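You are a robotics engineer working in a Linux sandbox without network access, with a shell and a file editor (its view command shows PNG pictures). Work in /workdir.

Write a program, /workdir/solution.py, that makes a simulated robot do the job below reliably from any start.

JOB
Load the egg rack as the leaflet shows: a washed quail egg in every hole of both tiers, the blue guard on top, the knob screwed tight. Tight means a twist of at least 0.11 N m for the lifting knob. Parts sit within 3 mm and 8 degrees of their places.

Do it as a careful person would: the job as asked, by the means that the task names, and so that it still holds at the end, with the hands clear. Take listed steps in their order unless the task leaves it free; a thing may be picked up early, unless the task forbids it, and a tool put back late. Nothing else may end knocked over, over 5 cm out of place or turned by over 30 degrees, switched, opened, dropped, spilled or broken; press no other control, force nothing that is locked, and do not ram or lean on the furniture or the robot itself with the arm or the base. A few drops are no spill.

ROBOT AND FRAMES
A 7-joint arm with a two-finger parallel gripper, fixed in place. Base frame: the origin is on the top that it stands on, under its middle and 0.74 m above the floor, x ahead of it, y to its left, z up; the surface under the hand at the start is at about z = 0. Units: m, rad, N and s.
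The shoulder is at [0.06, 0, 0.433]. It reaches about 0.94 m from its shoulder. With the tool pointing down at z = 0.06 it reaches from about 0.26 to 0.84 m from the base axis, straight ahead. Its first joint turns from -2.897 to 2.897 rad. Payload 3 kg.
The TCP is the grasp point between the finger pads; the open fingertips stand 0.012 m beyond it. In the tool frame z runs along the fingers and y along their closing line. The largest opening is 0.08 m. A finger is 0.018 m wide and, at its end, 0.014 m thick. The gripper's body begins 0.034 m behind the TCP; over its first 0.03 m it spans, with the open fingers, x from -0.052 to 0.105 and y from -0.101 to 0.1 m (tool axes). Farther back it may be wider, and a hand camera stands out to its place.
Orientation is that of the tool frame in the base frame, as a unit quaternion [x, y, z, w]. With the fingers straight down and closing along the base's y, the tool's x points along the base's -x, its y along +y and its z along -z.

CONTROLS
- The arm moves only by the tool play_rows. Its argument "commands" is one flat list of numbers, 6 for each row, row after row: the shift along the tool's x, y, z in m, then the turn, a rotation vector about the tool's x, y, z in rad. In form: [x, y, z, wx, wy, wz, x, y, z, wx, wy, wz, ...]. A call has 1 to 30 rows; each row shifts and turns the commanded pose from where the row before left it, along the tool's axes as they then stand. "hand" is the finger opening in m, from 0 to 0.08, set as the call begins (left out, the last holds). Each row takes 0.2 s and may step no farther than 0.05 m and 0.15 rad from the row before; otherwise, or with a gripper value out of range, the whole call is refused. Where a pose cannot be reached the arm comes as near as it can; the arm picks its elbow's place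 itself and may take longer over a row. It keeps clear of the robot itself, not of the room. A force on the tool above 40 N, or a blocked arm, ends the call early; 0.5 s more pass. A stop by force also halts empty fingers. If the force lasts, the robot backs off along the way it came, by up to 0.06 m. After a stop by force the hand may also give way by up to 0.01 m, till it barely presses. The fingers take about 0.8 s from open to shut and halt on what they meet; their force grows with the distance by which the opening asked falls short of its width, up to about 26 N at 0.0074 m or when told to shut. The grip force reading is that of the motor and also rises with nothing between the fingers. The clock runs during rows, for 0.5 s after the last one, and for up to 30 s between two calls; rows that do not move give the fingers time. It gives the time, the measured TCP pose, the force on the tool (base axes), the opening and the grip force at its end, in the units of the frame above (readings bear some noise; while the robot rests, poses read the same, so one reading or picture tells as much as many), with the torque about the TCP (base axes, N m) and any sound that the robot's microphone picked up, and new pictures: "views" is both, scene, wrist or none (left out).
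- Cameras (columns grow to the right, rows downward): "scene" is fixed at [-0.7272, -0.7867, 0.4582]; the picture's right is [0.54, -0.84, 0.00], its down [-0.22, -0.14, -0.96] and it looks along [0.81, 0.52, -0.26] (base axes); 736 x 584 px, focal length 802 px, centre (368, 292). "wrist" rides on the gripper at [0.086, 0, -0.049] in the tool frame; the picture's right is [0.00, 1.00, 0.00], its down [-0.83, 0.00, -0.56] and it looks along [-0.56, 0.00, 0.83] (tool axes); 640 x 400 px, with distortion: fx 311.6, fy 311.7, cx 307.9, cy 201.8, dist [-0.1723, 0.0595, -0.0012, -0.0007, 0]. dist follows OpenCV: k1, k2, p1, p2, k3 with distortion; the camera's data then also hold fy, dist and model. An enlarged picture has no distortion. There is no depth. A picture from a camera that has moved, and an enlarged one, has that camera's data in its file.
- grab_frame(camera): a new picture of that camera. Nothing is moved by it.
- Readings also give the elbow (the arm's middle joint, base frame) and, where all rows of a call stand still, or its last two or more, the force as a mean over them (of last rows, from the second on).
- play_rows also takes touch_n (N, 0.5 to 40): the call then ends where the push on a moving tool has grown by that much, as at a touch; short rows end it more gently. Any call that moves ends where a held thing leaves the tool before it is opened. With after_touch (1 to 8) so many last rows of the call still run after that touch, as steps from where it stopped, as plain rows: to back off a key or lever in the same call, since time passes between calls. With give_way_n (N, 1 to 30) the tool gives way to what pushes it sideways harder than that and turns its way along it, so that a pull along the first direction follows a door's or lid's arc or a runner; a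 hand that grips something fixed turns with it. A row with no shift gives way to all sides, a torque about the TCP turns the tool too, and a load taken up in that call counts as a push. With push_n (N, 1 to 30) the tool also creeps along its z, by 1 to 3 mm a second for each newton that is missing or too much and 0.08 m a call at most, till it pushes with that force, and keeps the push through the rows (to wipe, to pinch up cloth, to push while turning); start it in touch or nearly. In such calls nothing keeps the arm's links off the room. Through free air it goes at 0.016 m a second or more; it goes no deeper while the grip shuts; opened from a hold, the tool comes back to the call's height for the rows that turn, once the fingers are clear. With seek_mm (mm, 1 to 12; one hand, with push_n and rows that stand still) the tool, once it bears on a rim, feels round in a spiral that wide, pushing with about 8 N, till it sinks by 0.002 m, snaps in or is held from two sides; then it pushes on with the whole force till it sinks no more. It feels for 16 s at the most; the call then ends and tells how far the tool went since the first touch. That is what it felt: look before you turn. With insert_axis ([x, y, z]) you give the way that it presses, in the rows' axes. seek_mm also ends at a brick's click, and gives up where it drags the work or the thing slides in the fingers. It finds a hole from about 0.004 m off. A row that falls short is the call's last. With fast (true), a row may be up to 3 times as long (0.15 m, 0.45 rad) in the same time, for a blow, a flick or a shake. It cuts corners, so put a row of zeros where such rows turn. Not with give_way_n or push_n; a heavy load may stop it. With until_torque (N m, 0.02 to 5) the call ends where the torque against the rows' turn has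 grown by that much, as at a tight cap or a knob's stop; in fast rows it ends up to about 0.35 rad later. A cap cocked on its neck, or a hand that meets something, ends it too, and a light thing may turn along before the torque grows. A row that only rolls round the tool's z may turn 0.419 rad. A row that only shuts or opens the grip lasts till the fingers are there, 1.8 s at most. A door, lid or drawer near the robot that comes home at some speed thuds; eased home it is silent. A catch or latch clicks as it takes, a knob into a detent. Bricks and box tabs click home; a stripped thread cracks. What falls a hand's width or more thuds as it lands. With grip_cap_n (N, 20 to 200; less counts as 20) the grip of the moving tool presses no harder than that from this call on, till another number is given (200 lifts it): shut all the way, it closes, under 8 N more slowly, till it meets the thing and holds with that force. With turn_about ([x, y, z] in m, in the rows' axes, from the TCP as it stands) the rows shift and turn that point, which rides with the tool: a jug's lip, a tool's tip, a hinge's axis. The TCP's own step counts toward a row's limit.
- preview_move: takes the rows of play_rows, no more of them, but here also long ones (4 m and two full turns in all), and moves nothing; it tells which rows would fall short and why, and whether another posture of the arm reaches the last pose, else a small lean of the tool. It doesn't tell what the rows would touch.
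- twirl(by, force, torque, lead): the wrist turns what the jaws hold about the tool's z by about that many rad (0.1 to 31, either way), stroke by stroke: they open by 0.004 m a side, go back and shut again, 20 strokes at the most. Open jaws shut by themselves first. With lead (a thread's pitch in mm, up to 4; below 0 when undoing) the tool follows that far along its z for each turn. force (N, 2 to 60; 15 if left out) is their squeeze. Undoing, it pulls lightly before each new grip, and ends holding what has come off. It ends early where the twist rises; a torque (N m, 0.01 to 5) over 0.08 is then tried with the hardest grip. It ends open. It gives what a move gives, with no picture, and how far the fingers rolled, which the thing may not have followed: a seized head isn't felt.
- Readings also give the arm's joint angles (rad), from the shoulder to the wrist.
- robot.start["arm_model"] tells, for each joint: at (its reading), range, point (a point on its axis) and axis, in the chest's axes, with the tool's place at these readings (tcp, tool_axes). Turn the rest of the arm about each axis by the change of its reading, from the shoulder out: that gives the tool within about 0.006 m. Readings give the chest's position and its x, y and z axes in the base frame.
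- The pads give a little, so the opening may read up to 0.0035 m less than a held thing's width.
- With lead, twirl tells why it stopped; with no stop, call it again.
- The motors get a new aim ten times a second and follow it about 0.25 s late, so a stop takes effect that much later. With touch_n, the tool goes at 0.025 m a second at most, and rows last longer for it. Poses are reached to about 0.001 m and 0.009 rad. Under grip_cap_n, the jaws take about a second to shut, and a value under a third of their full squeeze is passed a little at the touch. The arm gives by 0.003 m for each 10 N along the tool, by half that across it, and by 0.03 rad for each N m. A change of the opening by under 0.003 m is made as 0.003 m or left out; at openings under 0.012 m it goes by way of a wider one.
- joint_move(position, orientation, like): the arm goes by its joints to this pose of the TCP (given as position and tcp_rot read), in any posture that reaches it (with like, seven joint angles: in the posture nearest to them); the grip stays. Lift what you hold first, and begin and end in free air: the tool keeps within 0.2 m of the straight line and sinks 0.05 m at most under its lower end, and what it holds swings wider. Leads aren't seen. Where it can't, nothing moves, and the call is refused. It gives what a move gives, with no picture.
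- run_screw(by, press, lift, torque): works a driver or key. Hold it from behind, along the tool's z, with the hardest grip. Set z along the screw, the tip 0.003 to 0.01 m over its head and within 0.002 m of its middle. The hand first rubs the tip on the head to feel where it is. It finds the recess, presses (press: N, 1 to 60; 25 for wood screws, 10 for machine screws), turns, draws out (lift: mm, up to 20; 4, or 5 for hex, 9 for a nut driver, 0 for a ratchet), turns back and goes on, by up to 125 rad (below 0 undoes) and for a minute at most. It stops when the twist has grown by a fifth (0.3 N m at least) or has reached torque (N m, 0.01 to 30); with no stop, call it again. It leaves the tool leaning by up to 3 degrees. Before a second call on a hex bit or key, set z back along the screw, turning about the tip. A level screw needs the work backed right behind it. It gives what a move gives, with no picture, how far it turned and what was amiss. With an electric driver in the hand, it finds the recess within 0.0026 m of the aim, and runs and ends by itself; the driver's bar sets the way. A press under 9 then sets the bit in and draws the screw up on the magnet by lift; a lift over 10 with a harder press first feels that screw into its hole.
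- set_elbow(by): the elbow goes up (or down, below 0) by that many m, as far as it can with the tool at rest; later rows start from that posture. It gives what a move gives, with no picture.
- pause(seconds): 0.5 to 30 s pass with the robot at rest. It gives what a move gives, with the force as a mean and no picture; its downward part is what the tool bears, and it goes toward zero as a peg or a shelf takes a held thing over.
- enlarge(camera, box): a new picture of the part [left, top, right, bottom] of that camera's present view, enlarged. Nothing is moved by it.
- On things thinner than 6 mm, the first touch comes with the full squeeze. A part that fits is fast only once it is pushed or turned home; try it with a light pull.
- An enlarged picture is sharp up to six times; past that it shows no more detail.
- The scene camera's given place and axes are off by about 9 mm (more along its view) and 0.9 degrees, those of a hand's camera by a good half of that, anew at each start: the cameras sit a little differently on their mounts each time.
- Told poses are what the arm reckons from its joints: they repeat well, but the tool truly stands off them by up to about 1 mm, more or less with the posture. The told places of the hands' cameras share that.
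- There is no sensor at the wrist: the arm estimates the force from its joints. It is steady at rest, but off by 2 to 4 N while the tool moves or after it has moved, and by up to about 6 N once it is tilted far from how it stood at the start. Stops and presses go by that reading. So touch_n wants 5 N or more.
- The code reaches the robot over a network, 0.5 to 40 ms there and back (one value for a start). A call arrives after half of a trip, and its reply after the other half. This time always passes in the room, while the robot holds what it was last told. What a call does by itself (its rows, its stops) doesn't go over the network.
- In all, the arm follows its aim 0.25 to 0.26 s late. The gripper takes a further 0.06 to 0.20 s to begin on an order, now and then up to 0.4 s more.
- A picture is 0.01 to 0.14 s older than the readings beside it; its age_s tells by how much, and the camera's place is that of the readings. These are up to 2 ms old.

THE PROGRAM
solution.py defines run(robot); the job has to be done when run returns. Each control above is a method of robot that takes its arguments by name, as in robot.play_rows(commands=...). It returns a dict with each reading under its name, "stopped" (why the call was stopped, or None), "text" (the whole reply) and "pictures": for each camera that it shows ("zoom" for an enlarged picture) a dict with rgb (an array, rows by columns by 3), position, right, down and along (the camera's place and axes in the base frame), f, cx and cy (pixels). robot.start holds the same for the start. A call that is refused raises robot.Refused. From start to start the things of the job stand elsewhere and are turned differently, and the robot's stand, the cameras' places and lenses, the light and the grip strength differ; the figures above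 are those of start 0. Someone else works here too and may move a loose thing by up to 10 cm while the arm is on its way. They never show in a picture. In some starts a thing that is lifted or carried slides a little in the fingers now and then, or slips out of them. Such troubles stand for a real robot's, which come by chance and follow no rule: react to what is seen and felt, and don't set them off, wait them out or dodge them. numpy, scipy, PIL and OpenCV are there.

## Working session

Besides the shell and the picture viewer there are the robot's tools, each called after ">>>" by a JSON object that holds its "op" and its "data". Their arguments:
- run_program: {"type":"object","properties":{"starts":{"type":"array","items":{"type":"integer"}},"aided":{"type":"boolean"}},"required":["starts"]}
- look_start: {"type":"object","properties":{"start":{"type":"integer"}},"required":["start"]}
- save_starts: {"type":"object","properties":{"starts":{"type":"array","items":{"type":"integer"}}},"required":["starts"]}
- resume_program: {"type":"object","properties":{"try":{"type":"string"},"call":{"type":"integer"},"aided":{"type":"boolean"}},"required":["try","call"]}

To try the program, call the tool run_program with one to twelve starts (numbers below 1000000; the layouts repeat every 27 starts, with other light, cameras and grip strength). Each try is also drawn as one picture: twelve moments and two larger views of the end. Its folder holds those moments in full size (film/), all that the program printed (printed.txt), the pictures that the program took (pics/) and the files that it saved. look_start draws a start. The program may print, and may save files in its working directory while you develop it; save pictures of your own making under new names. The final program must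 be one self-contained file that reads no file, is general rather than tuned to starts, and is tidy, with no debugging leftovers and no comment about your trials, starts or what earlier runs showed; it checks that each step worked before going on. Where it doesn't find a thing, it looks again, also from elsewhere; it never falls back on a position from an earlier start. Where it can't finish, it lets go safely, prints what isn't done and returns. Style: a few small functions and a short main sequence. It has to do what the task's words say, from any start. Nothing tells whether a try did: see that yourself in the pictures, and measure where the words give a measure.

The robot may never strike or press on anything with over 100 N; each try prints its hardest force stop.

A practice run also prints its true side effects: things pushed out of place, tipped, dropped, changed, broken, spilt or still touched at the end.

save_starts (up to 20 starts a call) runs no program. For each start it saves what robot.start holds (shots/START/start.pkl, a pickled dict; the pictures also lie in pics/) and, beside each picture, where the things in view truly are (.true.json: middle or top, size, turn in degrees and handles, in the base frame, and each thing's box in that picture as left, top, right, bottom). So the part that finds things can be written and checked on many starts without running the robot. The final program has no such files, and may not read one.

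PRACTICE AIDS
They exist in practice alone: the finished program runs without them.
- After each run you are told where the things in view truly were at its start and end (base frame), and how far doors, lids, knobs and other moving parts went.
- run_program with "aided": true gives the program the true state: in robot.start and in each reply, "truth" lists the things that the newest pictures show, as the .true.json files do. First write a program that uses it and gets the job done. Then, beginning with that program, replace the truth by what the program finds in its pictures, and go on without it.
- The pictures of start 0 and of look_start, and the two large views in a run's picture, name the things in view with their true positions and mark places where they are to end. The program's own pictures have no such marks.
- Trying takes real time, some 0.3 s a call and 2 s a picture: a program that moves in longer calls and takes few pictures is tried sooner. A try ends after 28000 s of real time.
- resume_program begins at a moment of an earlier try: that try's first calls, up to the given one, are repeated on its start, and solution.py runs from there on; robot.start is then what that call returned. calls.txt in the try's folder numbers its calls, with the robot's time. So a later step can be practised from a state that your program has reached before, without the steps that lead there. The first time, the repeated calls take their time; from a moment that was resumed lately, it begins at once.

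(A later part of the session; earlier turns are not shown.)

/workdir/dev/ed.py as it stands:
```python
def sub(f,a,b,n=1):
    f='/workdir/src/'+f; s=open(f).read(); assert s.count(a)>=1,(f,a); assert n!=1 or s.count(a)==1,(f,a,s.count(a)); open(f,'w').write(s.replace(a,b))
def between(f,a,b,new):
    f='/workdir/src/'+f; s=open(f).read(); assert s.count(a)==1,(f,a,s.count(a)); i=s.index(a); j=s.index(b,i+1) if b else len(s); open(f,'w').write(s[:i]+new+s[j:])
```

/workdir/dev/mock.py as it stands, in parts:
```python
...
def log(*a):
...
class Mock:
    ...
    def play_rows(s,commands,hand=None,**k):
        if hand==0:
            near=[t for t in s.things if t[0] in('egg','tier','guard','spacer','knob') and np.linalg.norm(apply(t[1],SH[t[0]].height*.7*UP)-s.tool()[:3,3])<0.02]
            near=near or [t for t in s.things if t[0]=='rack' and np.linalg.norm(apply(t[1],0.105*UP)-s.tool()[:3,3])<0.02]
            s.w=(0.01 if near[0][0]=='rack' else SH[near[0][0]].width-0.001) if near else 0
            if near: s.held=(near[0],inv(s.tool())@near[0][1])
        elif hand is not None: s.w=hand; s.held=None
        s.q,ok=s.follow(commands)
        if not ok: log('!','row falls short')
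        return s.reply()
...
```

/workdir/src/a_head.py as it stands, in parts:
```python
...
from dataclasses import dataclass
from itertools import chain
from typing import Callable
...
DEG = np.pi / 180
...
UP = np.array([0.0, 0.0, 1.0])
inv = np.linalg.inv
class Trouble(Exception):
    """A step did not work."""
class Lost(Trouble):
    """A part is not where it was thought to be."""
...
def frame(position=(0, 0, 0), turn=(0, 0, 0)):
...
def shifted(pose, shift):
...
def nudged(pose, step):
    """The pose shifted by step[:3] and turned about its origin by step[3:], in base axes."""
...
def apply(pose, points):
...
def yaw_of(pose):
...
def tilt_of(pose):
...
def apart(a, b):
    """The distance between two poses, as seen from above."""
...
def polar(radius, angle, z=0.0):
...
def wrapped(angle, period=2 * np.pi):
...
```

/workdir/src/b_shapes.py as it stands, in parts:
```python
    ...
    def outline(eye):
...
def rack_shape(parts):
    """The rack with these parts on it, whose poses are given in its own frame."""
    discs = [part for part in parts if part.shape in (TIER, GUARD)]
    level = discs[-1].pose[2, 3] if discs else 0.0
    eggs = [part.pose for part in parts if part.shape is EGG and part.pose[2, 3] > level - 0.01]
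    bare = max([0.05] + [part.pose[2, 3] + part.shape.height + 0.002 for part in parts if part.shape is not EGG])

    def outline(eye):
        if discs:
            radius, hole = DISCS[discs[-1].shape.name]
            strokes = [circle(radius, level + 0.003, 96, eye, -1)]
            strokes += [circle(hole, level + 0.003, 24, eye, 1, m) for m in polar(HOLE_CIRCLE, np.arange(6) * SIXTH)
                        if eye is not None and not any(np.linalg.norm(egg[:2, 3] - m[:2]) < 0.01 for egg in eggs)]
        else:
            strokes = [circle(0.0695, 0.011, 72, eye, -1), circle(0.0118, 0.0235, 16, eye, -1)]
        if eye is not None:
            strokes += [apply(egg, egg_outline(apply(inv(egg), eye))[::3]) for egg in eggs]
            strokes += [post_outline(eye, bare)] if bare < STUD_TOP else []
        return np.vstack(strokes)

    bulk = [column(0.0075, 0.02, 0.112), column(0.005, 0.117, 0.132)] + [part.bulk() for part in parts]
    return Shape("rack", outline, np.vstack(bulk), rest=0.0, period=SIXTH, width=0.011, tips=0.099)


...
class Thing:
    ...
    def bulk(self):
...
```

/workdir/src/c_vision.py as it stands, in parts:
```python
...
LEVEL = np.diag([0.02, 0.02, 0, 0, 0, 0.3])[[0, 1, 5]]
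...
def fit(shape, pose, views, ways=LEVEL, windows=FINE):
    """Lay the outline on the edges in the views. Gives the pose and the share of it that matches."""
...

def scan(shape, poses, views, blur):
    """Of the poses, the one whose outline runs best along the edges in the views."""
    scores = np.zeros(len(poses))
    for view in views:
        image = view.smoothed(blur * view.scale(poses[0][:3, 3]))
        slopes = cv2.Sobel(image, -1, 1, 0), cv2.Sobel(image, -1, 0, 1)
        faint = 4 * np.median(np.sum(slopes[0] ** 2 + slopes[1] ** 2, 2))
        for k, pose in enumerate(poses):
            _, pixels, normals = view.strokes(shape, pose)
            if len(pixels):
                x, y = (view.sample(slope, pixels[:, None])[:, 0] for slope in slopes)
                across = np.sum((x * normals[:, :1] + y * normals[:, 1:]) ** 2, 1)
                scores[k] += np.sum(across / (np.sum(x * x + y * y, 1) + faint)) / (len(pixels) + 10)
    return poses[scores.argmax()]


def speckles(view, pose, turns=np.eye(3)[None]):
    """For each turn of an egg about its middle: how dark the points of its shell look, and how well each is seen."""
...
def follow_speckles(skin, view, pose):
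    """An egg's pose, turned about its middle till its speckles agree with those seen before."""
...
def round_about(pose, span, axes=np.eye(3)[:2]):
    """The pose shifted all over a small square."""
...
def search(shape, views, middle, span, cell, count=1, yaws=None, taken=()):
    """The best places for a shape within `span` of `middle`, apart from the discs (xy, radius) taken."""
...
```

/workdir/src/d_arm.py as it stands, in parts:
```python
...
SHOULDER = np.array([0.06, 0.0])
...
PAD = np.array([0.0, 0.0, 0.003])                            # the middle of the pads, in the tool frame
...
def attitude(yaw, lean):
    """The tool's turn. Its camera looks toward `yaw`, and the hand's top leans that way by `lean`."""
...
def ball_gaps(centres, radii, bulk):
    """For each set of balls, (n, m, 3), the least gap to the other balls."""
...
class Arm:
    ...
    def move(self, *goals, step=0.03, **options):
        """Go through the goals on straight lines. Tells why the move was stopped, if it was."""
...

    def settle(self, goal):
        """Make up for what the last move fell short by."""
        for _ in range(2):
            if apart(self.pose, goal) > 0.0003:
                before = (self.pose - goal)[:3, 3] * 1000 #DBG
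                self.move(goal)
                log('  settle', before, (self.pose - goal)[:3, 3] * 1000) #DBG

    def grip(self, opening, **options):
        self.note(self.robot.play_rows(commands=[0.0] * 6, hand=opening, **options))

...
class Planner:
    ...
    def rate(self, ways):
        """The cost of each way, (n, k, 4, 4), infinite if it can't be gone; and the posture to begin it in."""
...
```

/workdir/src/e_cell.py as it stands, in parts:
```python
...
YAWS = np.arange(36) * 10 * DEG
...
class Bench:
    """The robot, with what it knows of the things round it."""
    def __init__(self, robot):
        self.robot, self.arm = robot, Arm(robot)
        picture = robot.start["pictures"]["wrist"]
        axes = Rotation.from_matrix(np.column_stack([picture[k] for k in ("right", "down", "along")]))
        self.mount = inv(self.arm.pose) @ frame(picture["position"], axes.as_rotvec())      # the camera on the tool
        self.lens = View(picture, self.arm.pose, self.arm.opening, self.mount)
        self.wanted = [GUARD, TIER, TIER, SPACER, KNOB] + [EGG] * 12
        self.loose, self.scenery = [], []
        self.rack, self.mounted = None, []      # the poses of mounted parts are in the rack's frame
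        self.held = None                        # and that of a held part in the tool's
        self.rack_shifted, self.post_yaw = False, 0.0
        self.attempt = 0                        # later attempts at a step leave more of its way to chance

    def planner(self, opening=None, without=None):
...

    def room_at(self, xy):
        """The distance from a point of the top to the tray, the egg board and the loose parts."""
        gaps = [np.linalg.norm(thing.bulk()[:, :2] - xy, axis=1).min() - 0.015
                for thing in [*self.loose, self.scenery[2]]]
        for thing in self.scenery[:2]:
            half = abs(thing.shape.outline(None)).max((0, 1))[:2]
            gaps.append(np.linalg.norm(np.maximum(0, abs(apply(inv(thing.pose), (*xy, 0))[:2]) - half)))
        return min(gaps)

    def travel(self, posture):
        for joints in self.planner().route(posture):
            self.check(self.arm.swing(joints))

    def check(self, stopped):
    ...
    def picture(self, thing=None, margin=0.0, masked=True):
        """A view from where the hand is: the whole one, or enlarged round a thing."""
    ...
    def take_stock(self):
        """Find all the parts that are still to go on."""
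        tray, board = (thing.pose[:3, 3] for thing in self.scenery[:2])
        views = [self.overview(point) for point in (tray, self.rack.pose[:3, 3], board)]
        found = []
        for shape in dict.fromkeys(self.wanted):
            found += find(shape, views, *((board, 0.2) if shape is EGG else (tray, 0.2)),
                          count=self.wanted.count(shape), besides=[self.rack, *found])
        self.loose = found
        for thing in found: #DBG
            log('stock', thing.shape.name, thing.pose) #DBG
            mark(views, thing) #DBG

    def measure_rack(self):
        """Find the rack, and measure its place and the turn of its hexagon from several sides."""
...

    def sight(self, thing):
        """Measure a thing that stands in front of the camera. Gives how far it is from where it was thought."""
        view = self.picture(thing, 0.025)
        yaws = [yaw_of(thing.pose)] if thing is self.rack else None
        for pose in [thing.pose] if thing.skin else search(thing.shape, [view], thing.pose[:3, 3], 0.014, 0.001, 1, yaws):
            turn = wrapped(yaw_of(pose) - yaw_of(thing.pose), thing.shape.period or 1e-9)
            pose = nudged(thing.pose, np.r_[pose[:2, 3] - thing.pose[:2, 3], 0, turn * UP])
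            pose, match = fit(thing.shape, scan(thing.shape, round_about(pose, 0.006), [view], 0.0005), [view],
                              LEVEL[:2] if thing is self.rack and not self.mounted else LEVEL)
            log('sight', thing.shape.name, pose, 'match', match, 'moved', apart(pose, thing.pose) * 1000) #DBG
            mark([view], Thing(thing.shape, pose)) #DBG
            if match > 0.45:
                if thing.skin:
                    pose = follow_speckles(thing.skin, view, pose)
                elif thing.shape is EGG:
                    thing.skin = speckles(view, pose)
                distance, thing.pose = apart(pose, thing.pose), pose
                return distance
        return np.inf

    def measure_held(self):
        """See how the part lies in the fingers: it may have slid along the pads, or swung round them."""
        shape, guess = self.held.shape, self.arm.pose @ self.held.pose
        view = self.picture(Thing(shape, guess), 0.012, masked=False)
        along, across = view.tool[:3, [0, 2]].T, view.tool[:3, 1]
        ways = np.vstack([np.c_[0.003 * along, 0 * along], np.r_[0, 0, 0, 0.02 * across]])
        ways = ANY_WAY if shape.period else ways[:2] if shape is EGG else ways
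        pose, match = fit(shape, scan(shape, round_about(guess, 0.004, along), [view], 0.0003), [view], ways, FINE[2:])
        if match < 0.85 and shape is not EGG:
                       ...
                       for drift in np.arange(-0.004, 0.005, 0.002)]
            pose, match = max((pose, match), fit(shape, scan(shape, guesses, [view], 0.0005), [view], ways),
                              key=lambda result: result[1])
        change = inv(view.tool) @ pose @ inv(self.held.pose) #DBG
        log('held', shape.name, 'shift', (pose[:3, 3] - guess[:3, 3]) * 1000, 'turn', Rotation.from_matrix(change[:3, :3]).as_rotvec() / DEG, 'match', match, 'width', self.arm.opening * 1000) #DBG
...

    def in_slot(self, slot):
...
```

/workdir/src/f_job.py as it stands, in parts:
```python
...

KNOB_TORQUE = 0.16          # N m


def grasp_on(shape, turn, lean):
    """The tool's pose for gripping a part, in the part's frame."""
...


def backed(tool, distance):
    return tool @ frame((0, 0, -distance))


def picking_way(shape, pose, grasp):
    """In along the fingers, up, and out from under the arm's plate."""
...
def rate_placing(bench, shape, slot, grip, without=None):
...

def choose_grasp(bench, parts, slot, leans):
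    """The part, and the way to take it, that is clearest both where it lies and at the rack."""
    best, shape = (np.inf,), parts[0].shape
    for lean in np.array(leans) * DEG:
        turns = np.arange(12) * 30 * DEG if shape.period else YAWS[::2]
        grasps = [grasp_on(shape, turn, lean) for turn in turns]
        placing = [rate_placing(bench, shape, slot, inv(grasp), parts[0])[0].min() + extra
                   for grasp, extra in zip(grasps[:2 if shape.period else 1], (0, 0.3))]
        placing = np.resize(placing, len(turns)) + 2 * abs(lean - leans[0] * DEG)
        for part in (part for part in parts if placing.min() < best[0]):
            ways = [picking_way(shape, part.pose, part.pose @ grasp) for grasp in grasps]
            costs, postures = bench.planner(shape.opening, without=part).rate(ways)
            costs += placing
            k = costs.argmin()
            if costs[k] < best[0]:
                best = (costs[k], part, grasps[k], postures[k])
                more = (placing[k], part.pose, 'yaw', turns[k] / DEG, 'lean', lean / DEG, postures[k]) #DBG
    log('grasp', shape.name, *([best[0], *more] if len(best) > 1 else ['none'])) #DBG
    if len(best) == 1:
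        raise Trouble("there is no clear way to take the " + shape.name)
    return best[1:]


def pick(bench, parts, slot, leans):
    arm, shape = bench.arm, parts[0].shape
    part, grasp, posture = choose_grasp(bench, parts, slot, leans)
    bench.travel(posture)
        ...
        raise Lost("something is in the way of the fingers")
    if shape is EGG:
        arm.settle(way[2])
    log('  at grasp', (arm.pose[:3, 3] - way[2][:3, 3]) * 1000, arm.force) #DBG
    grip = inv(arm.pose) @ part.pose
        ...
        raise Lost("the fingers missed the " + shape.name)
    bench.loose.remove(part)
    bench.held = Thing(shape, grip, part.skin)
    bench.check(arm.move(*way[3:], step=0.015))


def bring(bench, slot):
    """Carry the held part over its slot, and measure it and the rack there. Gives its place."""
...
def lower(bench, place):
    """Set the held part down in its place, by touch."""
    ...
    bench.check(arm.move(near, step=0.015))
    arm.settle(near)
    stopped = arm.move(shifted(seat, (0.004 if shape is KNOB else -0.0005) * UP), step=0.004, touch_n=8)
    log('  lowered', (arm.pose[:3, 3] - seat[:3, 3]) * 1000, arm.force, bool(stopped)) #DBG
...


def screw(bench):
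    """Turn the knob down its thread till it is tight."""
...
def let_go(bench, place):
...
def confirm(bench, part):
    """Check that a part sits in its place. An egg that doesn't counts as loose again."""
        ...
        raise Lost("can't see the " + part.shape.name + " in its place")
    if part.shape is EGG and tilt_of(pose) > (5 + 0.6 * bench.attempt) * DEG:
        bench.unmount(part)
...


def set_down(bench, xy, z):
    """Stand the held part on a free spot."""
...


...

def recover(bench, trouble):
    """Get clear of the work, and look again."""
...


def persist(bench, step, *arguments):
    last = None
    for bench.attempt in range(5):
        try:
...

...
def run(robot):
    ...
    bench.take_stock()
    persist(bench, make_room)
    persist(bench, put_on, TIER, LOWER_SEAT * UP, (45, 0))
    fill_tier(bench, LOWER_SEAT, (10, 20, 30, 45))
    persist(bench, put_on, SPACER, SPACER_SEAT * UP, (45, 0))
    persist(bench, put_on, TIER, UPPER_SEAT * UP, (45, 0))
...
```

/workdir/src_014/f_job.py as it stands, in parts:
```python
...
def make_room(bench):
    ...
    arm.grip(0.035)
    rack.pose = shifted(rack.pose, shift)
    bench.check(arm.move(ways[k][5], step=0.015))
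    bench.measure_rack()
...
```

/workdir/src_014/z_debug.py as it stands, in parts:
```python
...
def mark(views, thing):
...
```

```bash
cd /workdir && python3 - <<'E'
exec(open('/workdir/dev/ed.py').read())
between('d_arm.py','    def settle(self','    def grip(','')
sub('f_job.py','''    if shape is EGG:
        arm.settle(way[2])
''','')
sub('f_job.py','''    arm.settle(near)
''','')
sub('f_job.py','KNOB_TORQUE = 0.16 ','KNOB_TORQUE = 0.19 ')
between('f_job.py','def grasp_on(','def backed(','''def grasp_on(shape, turn, lean, offset=0.0):
    """The tool's pose for gripping a part, in the part's frame."""
    tool = attitude(turn, lean)
    pads = polar(offset, turn, shape.tips + 0.009 * (np.cos(lean) + abs(np.sin(lean))))
    return shifted(tool, pads - apply(tool, PAD))


''')
between('f_job.py','def choose_grasp(','def pick(','''def choose_grasp(bench, parts, slot, leans):
    """The part, and the way to take it, that is clearest both where it lies and at the rack."""
    best, shape = (np.inf,), parts[0].shape
    turns = np.arange(12) * 30 * DEG if shape.period else YAWS[::2 if shape is EGG else 1]
    for lean, offset in product(np.array(leans) * DEG, [0] if shape is EGG else [0, 0.004, -0.004]):
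        dislike = (2 * abs(lean - leans[0] * DEG) + 150 * abs(offset)) * (10 if shape is KNOB else 1)
        if dislike > best[0]:
            continue
        grasps = [grasp_on(shape, turn, lean, offset) for turn in turns]
        placing = [rate_placing(bench, shape, slot, inv(grasp), parts[0])[0].min() + dislike + extra
                   for grasp, extra in zip(grasps[:2 if shape.period else 1], (0, 0.3))]
        for part in (part for part in parts if min(placing) < best[0]):
            ways = [picking_way(shape, part.pose, part.pose @ grasp) for grasp in grasps]
            costs, postures = bench.planner(shape.opening, without=part).rate(ways)
            costs += np.resize(placing, len(turns))
            k = costs.argmin()
            if costs[k] < best[0]:
                best = (costs[k], part, grasps[k], postures[k])
                more = (min(placing), part.pose, 'yaw', turns[k] / DEG, 'lean', lean / DEG, postures[k], 'offset', offset * 1000) #DBG
    log('grasp', shape.name, *([best[0], *more] if len(best) > 1 else ['none'])) #DBG
    if len(best) == 1:
        raise Lost("there is no clear way to take the " + shape.name)
    return best[1:]


''')
sub('a_head.py','import chain','import chain, product')
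sub('f_job.py','''    bench.loose.remove(part)
    bench.held = Thing(shape, grip, part.skin)
''','''    bench.loose.remove(part)
    bench.held, bench.taken_from = Thing(shape, grip, part.skin), part.pose
''')
between('f_job.py','def set_down(','def recover(','''def set_down(bench):
    """Stand an egg back where it came from, and another held part on a free spot of the tray."""
    arm, part, tray = bench.arm, bench.held, bench.scenery[0]
    spots = [bench.taken_from[:3, 3]]
    if part.shape is not EGG:
        radius = np.linalg.norm(part.shape.bulk[:, :2], axis=1).max()
        others = np.vstack([thing.bulk() for thing in [tray, *bench.loose]])
        grid = apply(tray.pose, [(x, y, TRAY_TOP) for x, y in product(np.arange(-0.08, 0.09, 0.02), repeat=2)])
        room = ball_gaps(grid[:, None], radius, others)
        handy = np.minimum(room, 0.04) - 0.1 * abs(np.linalg.norm(grid[:, :2] - SHOULDER, axis=1) - 0.4)
        spots = [grid[k] for k in np.argsort(-handy) if room[k] > 0.005][:6] or spots
    places = [frame(spot, yaw * UP) for spot in spots for yaw in YAWS[::2]]
    ways = [picking_way(part.shape, place, place @ inv(part.pose))[::-1] for place in places]
    costs, postures = bench.planner(part.shape.opening).rate(ways)
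    k = costs.argmin()
    if not np.isfinite(costs[k]):
        raise Trouble("there is no clear way to set the " + part.shape.name + " down")
    bench.travel(postures[k])
    bench.check(arm.move(*ways[k][1:3], step=0.015))
    arm.move(shifted(ways[k][3], -0.001 * UP), step=0.004, touch_n=8)
    arm.grip(part.shape.opening)
    bench.held = None
    bench.loose.append(Thing(part.shape, places[k], part.skin))
    log('set down', places[k]) #DBG
    bench.check(arm.move(*ways[k][4:], step=0.015))


def put_on(bench, shape, slot, leans):
    if bench.held and bench.attempt == 3:
        set_down(bench)
    if not bench.held and not bench.in_slot(slot):
        parts = [part for part in bench.loose if part.shape is shape]
        place = frame(apply(bench.rack.pose, slot))
        pick(bench, [part for part in parts if apart(part.pose, place) < 0.01] or parts, slot, leans)
    if bench.held and shape is KNOB and (tilt_of(bench.held.pose) > 0.1 or abs(bench.held.pose[0, 3]) > 0.003):
        set_down(bench)
        pick(bench, bench.loose[-1:], slot, (0,))
    if bench.held:
        place = bring(bench, slot)
        lower(bench, place)
        if shape is KNOB:
            screw(bench)
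        let_go(bench, place)
    confirm(bench, bench.in_slot(slot))


''')
sub('f_job.py','    persist(bench, make_room)\n','    persist(bench, Bench.measure_rack)\n')
sub('f_job.py','SPACER_SEAT * UP, (45, 0))','SPACER_SEAT * UP, (45, 15, 0))')
sub('f_job.py','for bench.attempt in range(5)','for bench.attempt in range(6)')
sub('f_job.py','(5 + 0.6 * bench.attempt)','(4.5 + 0.6 * bench.attempt)')
between('e_cell.py','    def room_at(','    def travel(','')
sub('e_cell.py','self.rack_shifted, self.post_yaw = False, 0.0','self.taken_from, self.post_yaw = None, 0.0')
sub('e_cell.py','''        self.loose = found
''','''        for thing in (thing for thing in found if thing.shape is not EGG):
            thing.pose = fit(thing.shape, thing.pose, views, windows=(0.007, 0.005, 0.004, 0.003))[0]
        self.loose = found
''')
between('e_cell.py','    def sight(self, thing):','    def measure_held(','''    def sight(self, thing):
        """Measure a thing that stands in front of the camera. Gives how far it is from where it was thought."""
        view, shape = self.picture(thing, 0.025), thing.shape
        guesses = [thing.pose]
        for pose in search(shape, [view], thing.pose[:3, 3], 0.014, 0.001, 1,
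                           [yaw_of(thing.pose)] if thing is self.rack else None):
            turn = wrapped(yaw_of(pose) - yaw_of(thing.pose), shape.period or 1e-9)
            guesses.append(nudged(thing.pose, np.r_[pose[:2, 3] - thing.pose[:2, 3], 0, turn * UP]))
        ways = LEVEL[:2] if thing is self.rack and not self.mounted else LEVEL
        pose, match = best_of(fit(shape, scan(shape, round_about(guess, 0.006), [view], 0.0005), [view], ways)
                              for guess in guesses)
        log('sight', shape.name, pose, 'match', match, 'moved', apart(pose, thing.pose) * 1000) #DBG
        mark([view], Thing(shape, pose)) #DBG
        if match < 0.45:
            return np.inf
        if thing.skin:
            pose = follow_speckles(thing.skin, view, pose)
        elif shape is EGG:
            thing.skin = speckles(view, pose)
        distance, thing.pose = apart(pose, thing.pose), pose
        return distance

''')
sub('e_cell.py','''            pose, match = max((pose, match), fit(shape, scan(shape, guesses, [view], 0.0005), [view], ways),
                              key=lambda result: result[1])
''','''            pose, match = best_of([(pose, match), fit(shape, scan(shape, guesses, [view], 0.0005), [view], ways)])
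''')
sub('c_vision.py','def scan(shape','''def best_of(fits):
    return max(fits, key=lambda result: result[1])


def scan(shape''')
E
./build.sh; grep -n "bench.held.pose\[0, 3\]" src/f_job.py; echo 015_start10 015_start9 015_start4 015_start11 015_start3 >> dev/layouts.txt; dev/mockall.sh 015_start10 009_start20 015_start3 014_start7
```

```text
1312 solution.py
208:    if bench.held and shape is KNOB and (tilt_of(bench.held.pose) > 0.1 or abs(bench.held.pose[0, 3]) > 0.003):
015_start10 calls 494 27s t0.8/45 e1.3/20 e1.3/20 e1.0/10 e1.0/10 e0.9/10 e1.5/10 s3.7/15 t0.5/45 e1.6/20 e1.7/20 e1.5/10 e1.5/10 e1.4/10 e1.6/0 g1.0/0 k0.7/0
    TROUBLE there is no clear way to take the knob
    TROUBLE there is no clear way to take the knob
nts)
  File "/workdir/src/f_job.py", line 210, in put_on
    pick(bench, bench.loose[-1:], slot, (0,))
    ~~~~^^^^^^^^^^^^^^^^^^^^^^^^^^^^^^^^^^^^^
  File "/workdir/src/f_job.py", line 73, in pick
    part, grasp, posture = choose_grasp(bench, parts, slot, leans)
                           ~~~~~~~~~~~~^^^^^^^^^^^^^^^^^^^^^^^^^^^
  File "/workdir/src/f_job.py", line 67, in choose_grasp
    raise Lost("there is no clear way to take the " + shape.name)
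Lost: there is no clear way to take the knob

009_start20 calls 658 38s t0.9/45 e2.2/10 e1.9/10 e1.4/20 e1.1/20 e1.0/20 e1.6/10 s1.6/45 t0.5/45 e2.0/0 e2.3/20 e1.9/20 e1.6/20 e1.2/10 e1.8/10 g1.7/0 k14.2/40 k14.3/40 k14.3/40 k14.3/40 k14.3/40 k14.5/40
015_start3 calls 512 27s t0.9/45 e1.0/10 e0.9/10 e1.1/10 e1.0/10 e1.0/10 e1.6/10 s1.3/45 t0.6/45 e1.5/20 e1.4/10 e1.6/10 e1.8/20 e1.8/20 e3.4/30 g0.4/0 k14.4/40 k0.2/0
014_start7 calls 504 30s t0.8/45 e1.7/20 e1.6/20 e1.1/10 e0.9/10 e0.9/10 e1.5/10 s2.1/15 t0.4/45 e2.0/20 e2.0/20 e1.5/10 e1.4/10 e1.2/10 e1.9/10 g1.3/0 k0.8/0
```

```bash
cd /workdir && python3 - <<'E'
exec(open('/workdir/dev/ed.py').read())
sub('b_shapes.py','width=0.011, tips=0.099)','width=0.011, tips=0.042)')
sub('f_job.py','def put_on(','''def room_for_rack(bench):
    """A shift that takes the rack farther from the arm, without coming near the other things."""
    here = bench.rack.pose[:3, 3]
    others = [thing.bulk()[:, :3] for thing in [*bench.loose, bench.scenery[2]]]
    others += [apply(thing.pose, thing.shape.outline(None)[:, 0]) for thing in bench.scenery[:2]]
    shifts = np.vstack([np.zeros(3), *polar(np.array([[0.015], [0.025], [0.035]]), YAWS)])
    room = cdist((here + shifts)[:, :2], np.vstack(others)[:, :2]).min(1)
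    reach = np.linalg.norm((here + shifts)[:, :2] - SHOULDER, axis=1)
    merit = np.minimum(reach, 0.325) - 0.2 * np.linalg.norm(shifts, axis=1)
    return shifts[np.argmax(merit * (room >= min(0.08, room[0])))] * (reach[0] < 0.305)


def make_room(bench):
    """Stand the rack a little farther out, if it is too near for the arm to work over it."""
    bench.measure_rack()
    arm, rack, shift = bench.arm, bench.rack, room_for_rack(bench)
    if not shift.any():
        return
    grasps = [rack.pose @ grasp_on(rack.shape, turn * SIXTH, 45 * DEG) for turn in range(6)]
    ways = [[backed(grasp, 0.08), grasp, shifted(grasp, 0.005 * UP), shifted(grasp, 0.005 * UP + shift),
             shifted(grasp, shift), backed(shifted(grasp, shift), 0.05)] for grasp in grasps]
    costs, postures = bench.planner(0.035, without=rack).rate(ways)
    way = ways[costs.argmin()]
    log('room', rack.pose, shift * 1000, costs.min(), postures[costs.argmin()]) #DBG
    if not np.isfinite(costs.min()):
        raise Trouble("there is no clear way to take the rack")
    bench.travel(postures[costs.argmin()])
    if bench.sight(rack) > 0.003:
        raise Trouble("the rack is not where it was")
    stopped = arm.move(backed(way[1], 0.03), step=0.015, hand=0.035) or arm.move(way[1], step=0.005, touch_n=10)
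    if not stopped:
        arm.grip(0.0, grip_cap_n=200)
        log('  gripped', arm.opening * 1000, arm.force) #DBG
        if abs(arm.opening - rack.shape.width) < 0.003 and not arm.move(*way[2:4], step=0.005):
            arm.move(way[4], step=0.002)
            rack.pose = shifted(rack.pose, shift)
        arm.grip(0.035)
    bench.check(arm.move(backed(arm.pose, 0.08), step=0.015))
    bench.measure_rack()
    if apart(rack.pose, way[4] @ inv(way[1]) @ way[1] @ inv(grasps[costs.argmin()]) @ rack.pose) > 1: #DBG
        pass #DBG
    if np.linalg.norm(room_for_rack(bench)) > 0.02:
        raise Trouble("the rack has not come along")


def put_on(''')
sub('f_job.py','''    if apart(rack.pose, way[4] @ inv(way[1]) @ way[1] @ inv(grasps[costs.argmin()]) @ rack.pose) > 1: #DBG
        pass #DBG
    if np.linalg.norm(room_for_rack(bench)) > 0.02:
        raise Trouble("the rack has not come along")
''','''    if apart(rack.pose, goal) > 0.012:
        raise Trouble("the rack has not come along")
''')
sub('f_job.py','''    if not shift.any():
        return
''','''    if not shift.any():
        return
    goal = shifted(rack.pose, shift)
''')
sub('f_job.py','rack.pose = shifted(rack.pose, shift)\n        arm','rack.pose = goal\n        arm')
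sub('f_job.py','    persist(bench, Bench.measure_rack)\n','    persist(bench, make_room)\n')
s=open('/workdir/dev/mock.py').read().replace('0.105*UP','0.055*UP'); open('/workdir/dev/mock.py','w').write(s)
E
./build.sh; dev/mockall.sh 014_start0 009_start20 011_start2 015_start4
```

```text
1356 solution.py
    room (308.5 121.5 0.0 y0.0 t0.0) [30.31 17.50 0.00] 0.19 [1.13 0.54 -0.40 2.40 -0.05 0.99 -0.30]
009_start20 calls 526 29s t0.8/45 e1.6/20 e1.5/20 e1.2/20 e1.0/10 e0.9/10 e1.5/10 s1.6/45 t0.5/45 e2.0/20 e1.9/20 e1.7/10 e1.4/10 e1.3/10 e1.9/0 g1.4/0 k0.9/0
    room (330.5 -95.5 0.0 y0.0 t0.0) [32.89 -11.97 0.00] 0.20 [0.87 0.52 -0.65 2.65 -0.42 0.67 -0.44]
      route 122 9
      route 33 8
014_start0 calls 537 29s t0.8/45 e1.6/10 e1.1/20 e1.3/20 e0.9/10 e0.8/10 e1.5/10 s1.3/45 t0.8/45 e1.8/10 e1.4/20 e1.9/20 e1.4/10 e1.2/10 e1.7/0 g1.1/0 k0.9/0
    room (322.5 121.5 0.0 y0.0 t0.0) [32.89 11.97 0.00] 0.28 [1.10 0.55 -0.40 2.36 -0.06 1.01 -0.32]
011_start2 calls 519 27s t0.8/45 e1.5/10 e1.4/20 e1.0/10 e0.9/10 e0.9/10 e1.5/10 s1.9/45 t0.5/45 e1.9/20 e1.9/20 e1.7/10 e1.4/10 e1.5/10 e2.3/20 g1.1/0 k0.8/0
    room (335.5 -76.5 0.0 y0.0 t0.0) [32.89 -11.97 0.00] 0.17 [-0.17 0.53 -0.00 2.31 -0.13 1.08 -0.06]
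      route 39 8
015_start4 calls 540 27s t0.8/45 e1.5/10 e1.1/10 e1.3/20 e0.9/10 e0.8/10 e1.5/10 s1.2/45 t0.8/45 e2.0/20 e1.6/20 e1.9/20 e1.2/10 e1.5/10 e2.2/10 g1.1/0 k0.8/0
```

>>> {"op": "run_program", "data": {"starts": [16,20,15,12,13,23,10,22], "aided": true}}

```text
start 16: the program ran to its end; ended at 819 s after 561 calls; force stops 0; side effects: none; picture: runs/018_start16/film.png
truly, at the start (base frame, m): egg rack foot middle [0.299, -0.135, 0.067], turned -64.0 degrees; egg tier middle [0.11, -0.22, 0.027], turned -130.0 degrees; washed quail egg middle [0.466, 0.162, 0.03], turned -136.0 degrees; washed quail egg middle [0.429, 0.126, 0.03], turned -46.0 degrees; washed quail egg middle [0.392, 0.089, 0.03], turned 44.0 degrees; washed quail egg middle [0.354, 0.053, 0.03], turned 134.0 degrees; washed quail egg middle [0.502, 0.125, 0.03], turned -136.0 degrees; washed quail egg middle [0.465, 0.088, 0.03], turned -46.0 degrees; egg tier middle [0.006, -0.342, 0.027], turned -130.0 degrees; washed quail egg middle [0.428, 0.052, 0.03], turned 44.0 degrees; washed quail egg middle [0.391, 0.016, 0.03], turned 134.0 degrees; washed quail egg middle [0.539, 0.087, 0.03], turned -136.0 degrees; washed quail egg middle [0.501, 0.051, 0.03], turned -46.0 degrees; washed quail egg middle [0.464, 0.015, 0.03], turned 44.0 degrees; washed quail egg middle [0.427, -0.021, 0.03], turned 134.0 degrees; orange spacer middle [0.099, -0.398, 0.018], turned -3.0 degrees
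truly, at the end (base frame, m): egg rack foot middle [0.329, -0.152, 0.067], turned -65.0 degrees; egg tier middle [0.33, -0.152, 0.089], turned -125.0 degrees; washed quail egg middle [0.349, -0.194, 0.036], turned 167.0 degrees; washed quail egg middle [0.303, -0.19, 0.036], turned -141.0 degrees; washed quail egg middle [0.303, -0.19, 0.084], turned 42.0 degrees; washed quail egg middle [0.31, -0.11, 0.036], turned -50.0 degrees; washed quail egg middle [0.284, -0.148, 0.036], turned 67.0 degrees; egg tier middle [0.33, -0.152, 0.041], turned -65.0 degrees; washed quail egg middle [0.284, -0.149, 0.085], turned -106.0 degrees; washed quail egg middle [0.31, -0.111, 0.084], turned -84.0 degrees; washed quail egg middle [0.349, -0.194, 0.084], turned -42.0 degrees; washed quail egg middle [0.356, -0.115, 0.084], turned 48.0 degrees; washed quail egg middle [0.375, -0.157, 0.085], turned -148.0 degrees; blue egg guard middle [0.329, -0.152, 0.114], turned -125.0 degrees; lifting knob middle [0.329, -0.152, 0.137], turned 20.0 degrees; egg rack leaflet middle [0.572, -0.297, 0.133], turned -129.0 degrees
mounted 17 real 462 s, cpu 57 s

start 20: the program ran to its end; ended at 867 s after 543 calls; force stops 0; side effects: none; picture: runs/018_start20/film.png
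truly, at the start (base frame, m): egg rack foot middle [0.312, 0.129, 0.067], turned -99.0 degrees; egg tier middle [0.227, -0.08, 0.027], turned -85.0 degrees; washed quail egg middle [0.214, 0.428, 0.03], turned -90.0 degrees; washed quail egg middle [0.214, 0.376, 0.03], turned 0.0 degrees; washed quail egg middle [0.214, 0.324, 0.03], turned 90.0 degrees; washed quail egg middle [0.214, 0.272, 0.03], turned 180.0 degrees; washed quail egg middle [0.266, 0.428, 0.03], turned -90.0 degrees; washed quail egg middle [0.266, 0.376, 0.03], turned 0.0 degrees; egg tier middle [0.241, -0.239, 0.027], turned -85.0 degrees; washed quail egg middle [0.266, 0.324, 0.03], turned 90.0 degrees; washed quail egg middle [0.266, 0.272, 0.03], turned 180.0 degrees; washed quail egg middle [0.318, 0.428, 0.03], turned -90.0 degrees; washed quail egg middle [0.318, 0.376, 0.03], turned 0.0 degrees; washed quail egg middle [0.318, 0.324, 0.03], turned 90.0 degrees; washed quail egg middle [0.318, 0.272, 0.03], turned 180.0 degrees; orange spacer middle [0.393, -0.169, 0.018], turned -86.0 degrees
truly, at the end (base frame, m): egg rack foot middle [0.338, 0.14, 0.067], turned -117.0 degrees; egg tier middle [0.338, 0.14, 0.089], turned -59.0 degrees; washed quail egg middle [0.292, 0.138, 0.035], turned -81.0 degrees; washed quail egg middle [0.36, 0.18, 0.084], turned 109.0 degrees; washed quail egg middle [0.316, 0.099, 0.036], turned 156.0 degrees; washed quail egg middle [0.363, 0.101, 0.036], turned -49.0 degrees; egg tier middle [0.338, 0.14, 0.041], turned -118.0 degrees; washed quail egg middle [0.362, 0.101, 0.085], turned -169.0 degrees; washed quail egg middle [0.316, 0.1, 0.084], turned 158.0 degrees; washed quail egg middle [0.315, 0.179, 0.085], turned 49.0 degrees; washed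 quail egg middle [0.292, 0.139, 0.085], turned -79.0 degrees; washed quail egg middle [0.384, 0.141, 0.085], turned -148.0 degrees; blue egg guard middle [0.338, 0.14, 0.114], turned 2.0 degrees; lifting knob middle [0.338, 0.14, 0.137], turned -162.0 degrees; egg rack leaflet middle [0.62, 0.121, 0.133], turned -85.0 degrees; green egg board middle [0.27, 0.351, 0.016], turned -90.0 degrees
mounted 17 real 489 s, cpu 55 s

start 15: the program ran to its end; ended at 881 s after 589 calls; force stops 0; side effects: none; picture: runs/018_start15/film.png
truly, at the start (base frame, m): egg rack foot middle [0.316, -0.14, 0.067], turned -122.0 degrees; egg tier middle [0.13, -0.205, 0.027], turned -135.0 degrees; washed quail egg middle [0.454, 0.151, 0.03], turned -135.0 degrees; washed quail egg middle [0.417, 0.114, 0.03], turned -45.0 degrees; washed quail egg middle [0.381, 0.078, 0.03], turned 45.0 degrees; washed quail egg middle [0.344, 0.041, 0.03], turned 135.0 degrees; washed quail egg middle [0.491, 0.114, 0.03], turned -135.0 degrees; washed quail egg middle [0.454, 0.078, 0.03], turned -45.0 degrees; egg tier middle [0.018, -0.319, 0.027], turned -135.0 degrees; washed quail egg middle [0.417, 0.041, 0.03], turned 45.0 degrees; washed quail egg middle [0.38, 0.004, 0.03], turned 135.0 degrees; washed quail egg middle [0.527, 0.078, 0.03], turned -135.0 degrees; washed quail egg middle [0.491, 0.041, 0.03], turned -45.0 degrees; washed quail egg middle [0.454, 0.004, 0.03], turned 45.0 degrees; washed quail egg middle [0.417, -0.033, 0.03], turned 135.0 degrees; orange spacer middle [0.099, -0.486, 0.018], turned -26.0 degrees
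truly, at the end (base frame, m): egg rack foot middle [0.308, -0.106, 0.067], turned -129.0 degrees; egg tier middle [0.308, -0.107, 0.089], turned -71.0 degrees; washed quail egg middle [0.263, -0.098, 0.084], turned 143.0 degrees; washed quail egg middle [0.278, -0.141, 0.085], turned 29.0 degrees; washed quail egg middle [0.293, -0.063, 0.035], turned 12.0 degrees; egg tier middle [0.309, -0.106, 0.041], turned -70.0 degrees; washed quail egg middle [0.354, -0.114, 0.036], turned 4.0 degrees; washed quail egg middle [0.338, -0.071, 0.036], turned 135.0 degrees; washed quail egg middle [0.324, -0.15, 0.084], turned 101.0 degrees; washed quail egg middle [0.339, -0.072, 0.085], turned -7.0 degrees; washed quail egg middle [0.293, -0.063, 0.084], turned 101.0 degrees; washed quail egg middle [0.354, -0.115, 0.084], turned 59.0 degrees; blue egg guard middle [0.309, -0.107, 0.114], turned 110.0 degrees; lifting knob middle [0.308, -0.106, 0.137], turned -99.0 degrees; green egg board middle [0.439, 0.059, 0.016], turned -135.0 degrees; egg rack leaflet middle [0.608, -0.275, 0.133], turned -140.0 degrees
mounted 17 real 481 s, cpu 55 s

start 12: the program ran to its end; ended at 806 s after 560 calls; force stops 0; side effects: none; picture: runs/018_start12/film.png
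truly, at the start (base frame, m): egg rack foot middle [0.275, 0.331, 0.067], turned -91.0 degrees; egg tier middle [0.238, 0.121, 0.027], turned -85.0 degrees; washed quail egg middle [0.214, 0.628, 0.03], turned -90.0 degrees; washed quail egg middle [0.214, 0.576, 0.03], turned 0.0 degrees; washed quail egg middle [0.214, 0.524, 0.03], turned 90.0 degrees; washed quail egg middle [0.214, 0.472, 0.03], turned 180.0 degrees; washed quail egg middle [0.266, 0.628, 0.03], turned -90.0 degrees; washed quail egg middle [0.266, 0.576, 0.03], turned 0.0 degrees; egg tier middle [0.252, -0.038, 0.027], turned -85.0 degrees; washed quail egg middle [0.266, 0.524, 0.03], turned 90.0 degrees; washed quail egg middle [0.266, 0.472, 0.03], turned 180.0 degrees; washed quail egg middle [0.318, 0.628, 0.03], turned -90.0 degrees; washed quail egg middle [0.318, 0.576, 0.03], turned 0.0 degrees; washed quail egg middle [0.318, 0.524, 0.03], turned 90.0 degrees; washed quail egg middle [0.318, 0.472, 0.03], turned 180.0 degrees; orange spacer middle [0.35, -0.071, 0.018], turned 101.0 degrees
truly, at the end (base frame, m): egg rack foot middle [0.275, 0.33, 0.067], turned -91.0 degrees; egg tier middle [0.275, 0.331, 0.089], turned -92.0 degrees; washed quail egg middle [0.235, 0.309, 0.085], turned 112.0 degrees; washed quail egg middle [0.234, 0.31, 0.036], turned -148.0 degrees; washed quail egg middle [0.274, 0.285, 0.085], turned 9.0 degrees; washed quail egg middle [0.278, 0.376, 0.035], turned 1.0 degrees; egg tier middle [0.275, 0.33, 0.041], turned -33.0 degrees; washed quail egg middle [0.237, 0.356, 0.036], turned -125.0 degrees; washed quail egg middle [0.316, 0.352, 0.084], turned -59.0 degrees; washed quail egg middle [0.277, 0.377, 0.084], turned 36.0 degrees; washed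 quail egg middle [0.236, 0.355, 0.085], turned 44.0 degrees; washed quail egg middle [0.314, 0.306, 0.084], turned 174.0 degrees; blue egg guard middle [0.275, 0.331, 0.114], turned -32.0 degrees; lifting knob middle [0.275, 0.33, 0.137], turned 40.0 degrees; green egg board middle [0.269, 0.55, 0.016], turned -90.0 degrees
mounted 17 real 462 s, cpu 53 s

start 13: the program ran to its end; ended at 748 s after 496 calls; force stops 0; side effects: none; picture: runs/018_start13/film.png
truly, at the start (base frame, m): egg rack foot middle [0.518, 0.083, 0.067], turned -146.0 degrees; egg tier middle [0.319, 0.008, 0.027], turned -132.0 degrees; washed quail egg middle [0.666, 0.363, 0.03], turned -135.0 degrees; washed quail egg middle [0.629, 0.326, 0.03], turned -45.0 degrees; washed quail egg middle [0.593, 0.29, 0.03], turned 45.0 degrees; washed quail egg middle [0.556, 0.253, 0.03], turned 135.0 degrees; washed quail egg middle [0.703, 0.326, 0.03], turned -135.0 degrees; washed quail egg middle [0.666, 0.29, 0.03], turned -45.0 degrees; egg tier middle [0.212, -0.111, 0.027], turned -132.0 degrees; washed quail egg middle [0.629, 0.253, 0.03], turned 45.0 degrees; washed quail egg middle [0.593, 0.216, 0.03], turned 135.0 degrees; washed quail egg middle [0.74, 0.29, 0.03], turned -135.0 degrees; washed quail egg middle [0.703, 0.253, 0.03], turned -45.0 degrees; washed quail egg middle [0.666, 0.216, 0.03], turned 45.0 degrees; washed quail egg middle [0.629, 0.18, 0.03], turned 135.0 degrees; orange spacer middle [0.359, -0.204, 0.018], turned -20.0 degrees
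truly, at the end (base frame, m): egg rack foot middle [0.468, 0.09, 0.067], turned -146.0 degrees; egg tier middle [0.468, 0.09, 0.041], turned -87.0 degrees; washed quail egg middle [0.43, 0.064, 0.084], turned 88.0 degrees; washed quail egg middle [0.507, 0.115, 0.036], turned -90.0 degrees; washed quail egg middle [0.427, 0.112, 0.036], turned 140.0 degrees; washed quail egg middle [0.471, 0.044, 0.084], turned -178.0 degrees; washed quail egg middle [0.466, 0.136, 0.036], turned 0.0 degrees; egg tier middle [0.468, 0.09, 0.089], turned -85.0 degrees; washed quail egg middle [0.506, 0.116, 0.085], turned -63.0 degrees; washed quail egg middle [0.464, 0.136, 0.085], turned 78.0 degrees; washed quail egg middle [0.51, 0.07, 0.085], turned -76.0 degrees; washed quail egg middle [0.426, 0.11, 0.085], turned -62.0 degrees; blue egg guard middle [0.468, 0.09, 0.114], turned -88.0 degrees; lifting knob middle [0.468, 0.09, 0.137], turned -114.0 degrees; tier board middle [0.314, -0.095, 0.016], turned -132.0 degrees
mounted 17 real 441 s, cpu 49 s

start 23: the program ran to its end; ended at 821 s after 555 calls; force stops 0; side effects: none; picture: runs/018_start23/film.png
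truly, at the start (base frame, m): egg rack foot middle [0.457, -0.075, 0.067], turned 24.0 degrees; egg tier middle [0.568, -0.251, 0.027], turned -47.0 degrees; washed quail egg middle [0.202, 0.1, 0.03], turned -45.0 degrees; washed quail egg middle [0.239, 0.064, 0.03], turned 45.0 degrees; washed quail egg middle [0.276, 0.027, 0.03], turned 135.0 degrees; washed quail egg middle [0.312, -0.01, 0.03], turned -135.0 degrees; washed quail egg middle [0.239, 0.137, 0.03], turned -45.0 degrees; washed quail egg middle [0.276, 0.101, 0.03], turned 45.0 degrees; egg tier middle [0.677, -0.369, 0.027], turned -47.0 degrees; washed quail egg middle [0.312, 0.064, 0.03], turned 135.0 degrees; washed quail egg middle [0.349, 0.027, 0.03], turned -135.0 degrees; washed quail egg middle [0.276, 0.174, 0.03], turned -45.0 degrees; washed quail egg middle [0.313, 0.137, 0.03], turned 45.0 degrees; washed quail egg middle [0.349, 0.1, 0.03], turned 135.0 degrees; washed quail egg middle [0.386, 0.064, 0.03], turned -135.0 degrees; orange spacer middle [0.764, -0.22, 0.018], turned 69.0 degrees
truly, at the end (base frame, m): egg rack foot middle [0.514, -0.016, 0.067], turned 28.0 degrees; egg tier middle [0.514, -0.016, 0.041], turned -152.0 degrees; washed quail egg middle [0.555, 0.004, 0.085], turned -98.0 degrees; washed quail egg middle [0.517, 0.029, 0.085], turned -64.0 degrees; washed quail egg middle [0.476, 0.009, 0.085], turned 95.0 degrees; washed quail egg middle [0.516, 0.03, 0.036], turned -76.0 degrees; washed quail egg middle [0.552, -0.042, 0.085], turned -47.0 degrees; washed quail egg middle [0.511, -0.062, 0.085], turned 6.0 degrees; egg tier middle [0.514, -0.016, 0.089], turned -154.0 degrees; washed quail egg middle [0.473, -0.038, 0.036], turned 122.0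 degrees; washed quail egg middle [0.473, -0.037, 0.085], turned 172.0 degrees; washed quail egg middle [0.476, 0.008, 0.036], turned -76.0 degrees; blue egg guard middle [0.514, -0.017, 0.114], turned -33.0 degrees; lifting knob middle [0.514, -0.016, 0.137], turned -3.0 degrees; egg rack leaflet middle [0.637, 0.224, 0.133], turned -52.0 degrees; green egg board middle [0.297, 0.084, 0.016], turned -45.0 degrees
mounted 17 real 474 s, cpu 55 s

start 10: the program ran to its end; ended at 744 s after 501 calls; force stops 0; side effects: none; picture: runs/018_start10/film.png
truly, at the start (base frame, m): egg rack foot middle [0.385, 0.13, 0.067], turned 22.0 degrees; egg tier middle [0.228, -0.074, 0.027], turned -94.0 degrees; washed quail egg middle [0.214, 0.428, 0.03], turned -90.0 degrees; washed quail egg middle [0.214, 0.376, 0.03], turned 0.0 degrees; washed quail egg middle [0.214, 0.324, 0.03], turned 90.0 degrees; washed quail egg middle [0.214, 0.272, 0.03], turned 180.0 degrees; washed quail egg middle [0.266, 0.428, 0.03], turned -90.0 degrees; washed quail egg middle [0.266, 0.376, 0.03], turned 0.0 degrees; egg tier middle [0.217, -0.234, 0.027], turned -94.0 degrees; washed quail egg middle [0.266, 0.324, 0.03], turned 90.0 degrees; washed quail egg middle [0.266, 0.272, 0.03], turned 180.0 degrees; washed quail egg middle [0.318, 0.428, 0.03], turned -90.0 degrees; washed quail egg middle [0.318, 0.376, 0.03], turned 0.0 degrees; washed quail egg middle [0.318, 0.324, 0.03], turned 90.0 degrees; washed quail egg middle [0.318, 0.272, 0.03], turned 180.0 degrees; orange spacer middle [0.404, -0.219, 0.018], turned 19.0 degrees
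truly, at the end (base frame, m): egg rack foot middle [0.383, 0.13, 0.067], turned 21.0 degrees; egg tier middle [0.383, 0.13, 0.089], turned 19.0 degrees; washed quail egg middle [0.348, 0.16, 0.036], turned 50.0 degrees; washed quail egg middle [0.391, 0.175, 0.036], turned 79.0 degrees; washed quail egg middle [0.374, 0.085, 0.084], turned 55.0 degrees; egg tier middle [0.383, 0.13, 0.041], turned 20.0 degrees; washed quail egg middle [0.34, 0.115, 0.084], turned -76.0 degrees; washed quail egg middle [0.427, 0.144, 0.084], turned -76.0 degrees; washed quail egg middle [0.393, 0.175, 0.085], turned 26.0 degrees; washed quail egg middle [0.349, 0.16, 0.085], turned 179.0 degrees; washed quail egg middle [0.418, 0.099, 0.085], turned -157.0 degrees; blue egg guard middle [0.384, 0.13, 0.114], turned -100.0 degrees; lifting knob middle [0.383, 0.13, 0.137], turned 69.0 degrees; egg rack leaflet middle [0.619, 0.086, 0.133], turned -86.0 degrees; green egg board middle [0.269, 0.351, 0.016], turned -90.0 degrees
mounted 17 real 442 s, cpu 52 s

start 22: the program ran to its end; ended at 907 s after 651 calls; force stops 0; side effects: none; picture: runs/018_start22/film.png
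truly, at the start (base frame, m): egg rack foot middle [0.351, 0.077, 0.067], turned -65.0 degrees; egg tier middle [0.256, -0.115, 0.027], turned -90.0 degrees; washed quail egg middle [0.214, 0.378, 0.03], turned -90.0 degrees; washed quail egg middle [0.214, 0.326, 0.03], turned 0.0 degrees; washed quail egg middle [0.214, 0.274, 0.03], turned 90.0 degrees; washed quail egg middle [0.214, 0.222, 0.03], turned 180.0 degrees; washed quail egg middle [0.266, 0.378, 0.03], turned -90.0 degrees; washed quail egg middle [0.266, 0.326, 0.03], turned 0.0 degrees; egg tier middle [0.256, -0.275, 0.027], turned -90.0 degrees; washed quail egg middle [0.266, 0.274, 0.03], turned 90.0 degrees; washed quail egg middle [0.266, 0.222, 0.03], turned 180.0 degrees; washed quail egg middle [0.318, 0.378, 0.03], turned -90.0 degrees; washed quail egg middle [0.318, 0.326, 0.03], turned 0.0 degrees; washed quail egg middle [0.318, 0.274, 0.03], turned 90.0 degrees; washed quail egg middle [0.318, 0.222, 0.03], turned 180.0 degrees; orange spacer middle [0.357, -0.339, 0.018], turned -9.0 degrees
truly, at the end (base frame, m): egg rack foot middle [0.367, 0.072, 0.067], turned -128.0 degrees; egg tier middle [0.367, 0.072, 0.041], turned -9.0 degrees; washed quail egg middle [0.322, 0.08, 0.036], turned 59.0 degrees; washed quail egg middle [0.396, 0.108, 0.036], turned -44.0 degrees; washed quail egg middle [0.322, 0.08, 0.085], turned -124.0 degrees; washed quail egg middle [0.383, 0.029, 0.084], turned 25.0 degrees; washed quail egg middle [0.351, 0.115, 0.036], turned -70.0 degrees; egg tier middle [0.367, 0.072, 0.089], turned 171.0 degrees; washed quail egg middle [0.351, 0.115, 0.084], turned -155.0 degrees; washed quail egg middle [0.338, 0.036, 0.084], turned -102.0 degrees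; washed quail egg middle [0.396, 0.108, 0.085], turned 40.0 degrees; washed quail egg middle [0.412, 0.065, 0.084], turned 167.0 degrees; blue egg guard middle [0.367, 0.072, 0.114], turned -130.0 degrees; lifting knob middle [0.367, 0.072, 0.137], turned 64.0 degrees; egg rack leaflet middle [0.592, -0.026, 0.133], turned -88.0 degrees; green egg board middle [0.27, 0.298, 0.016], turned -90.0 degrees
, in route
    raise Trouble("there is no clear way for the arm")
<run_path>.Trouble: there is no clear way for the arm

mounted 17 real 526 s, cpu 66 s
```

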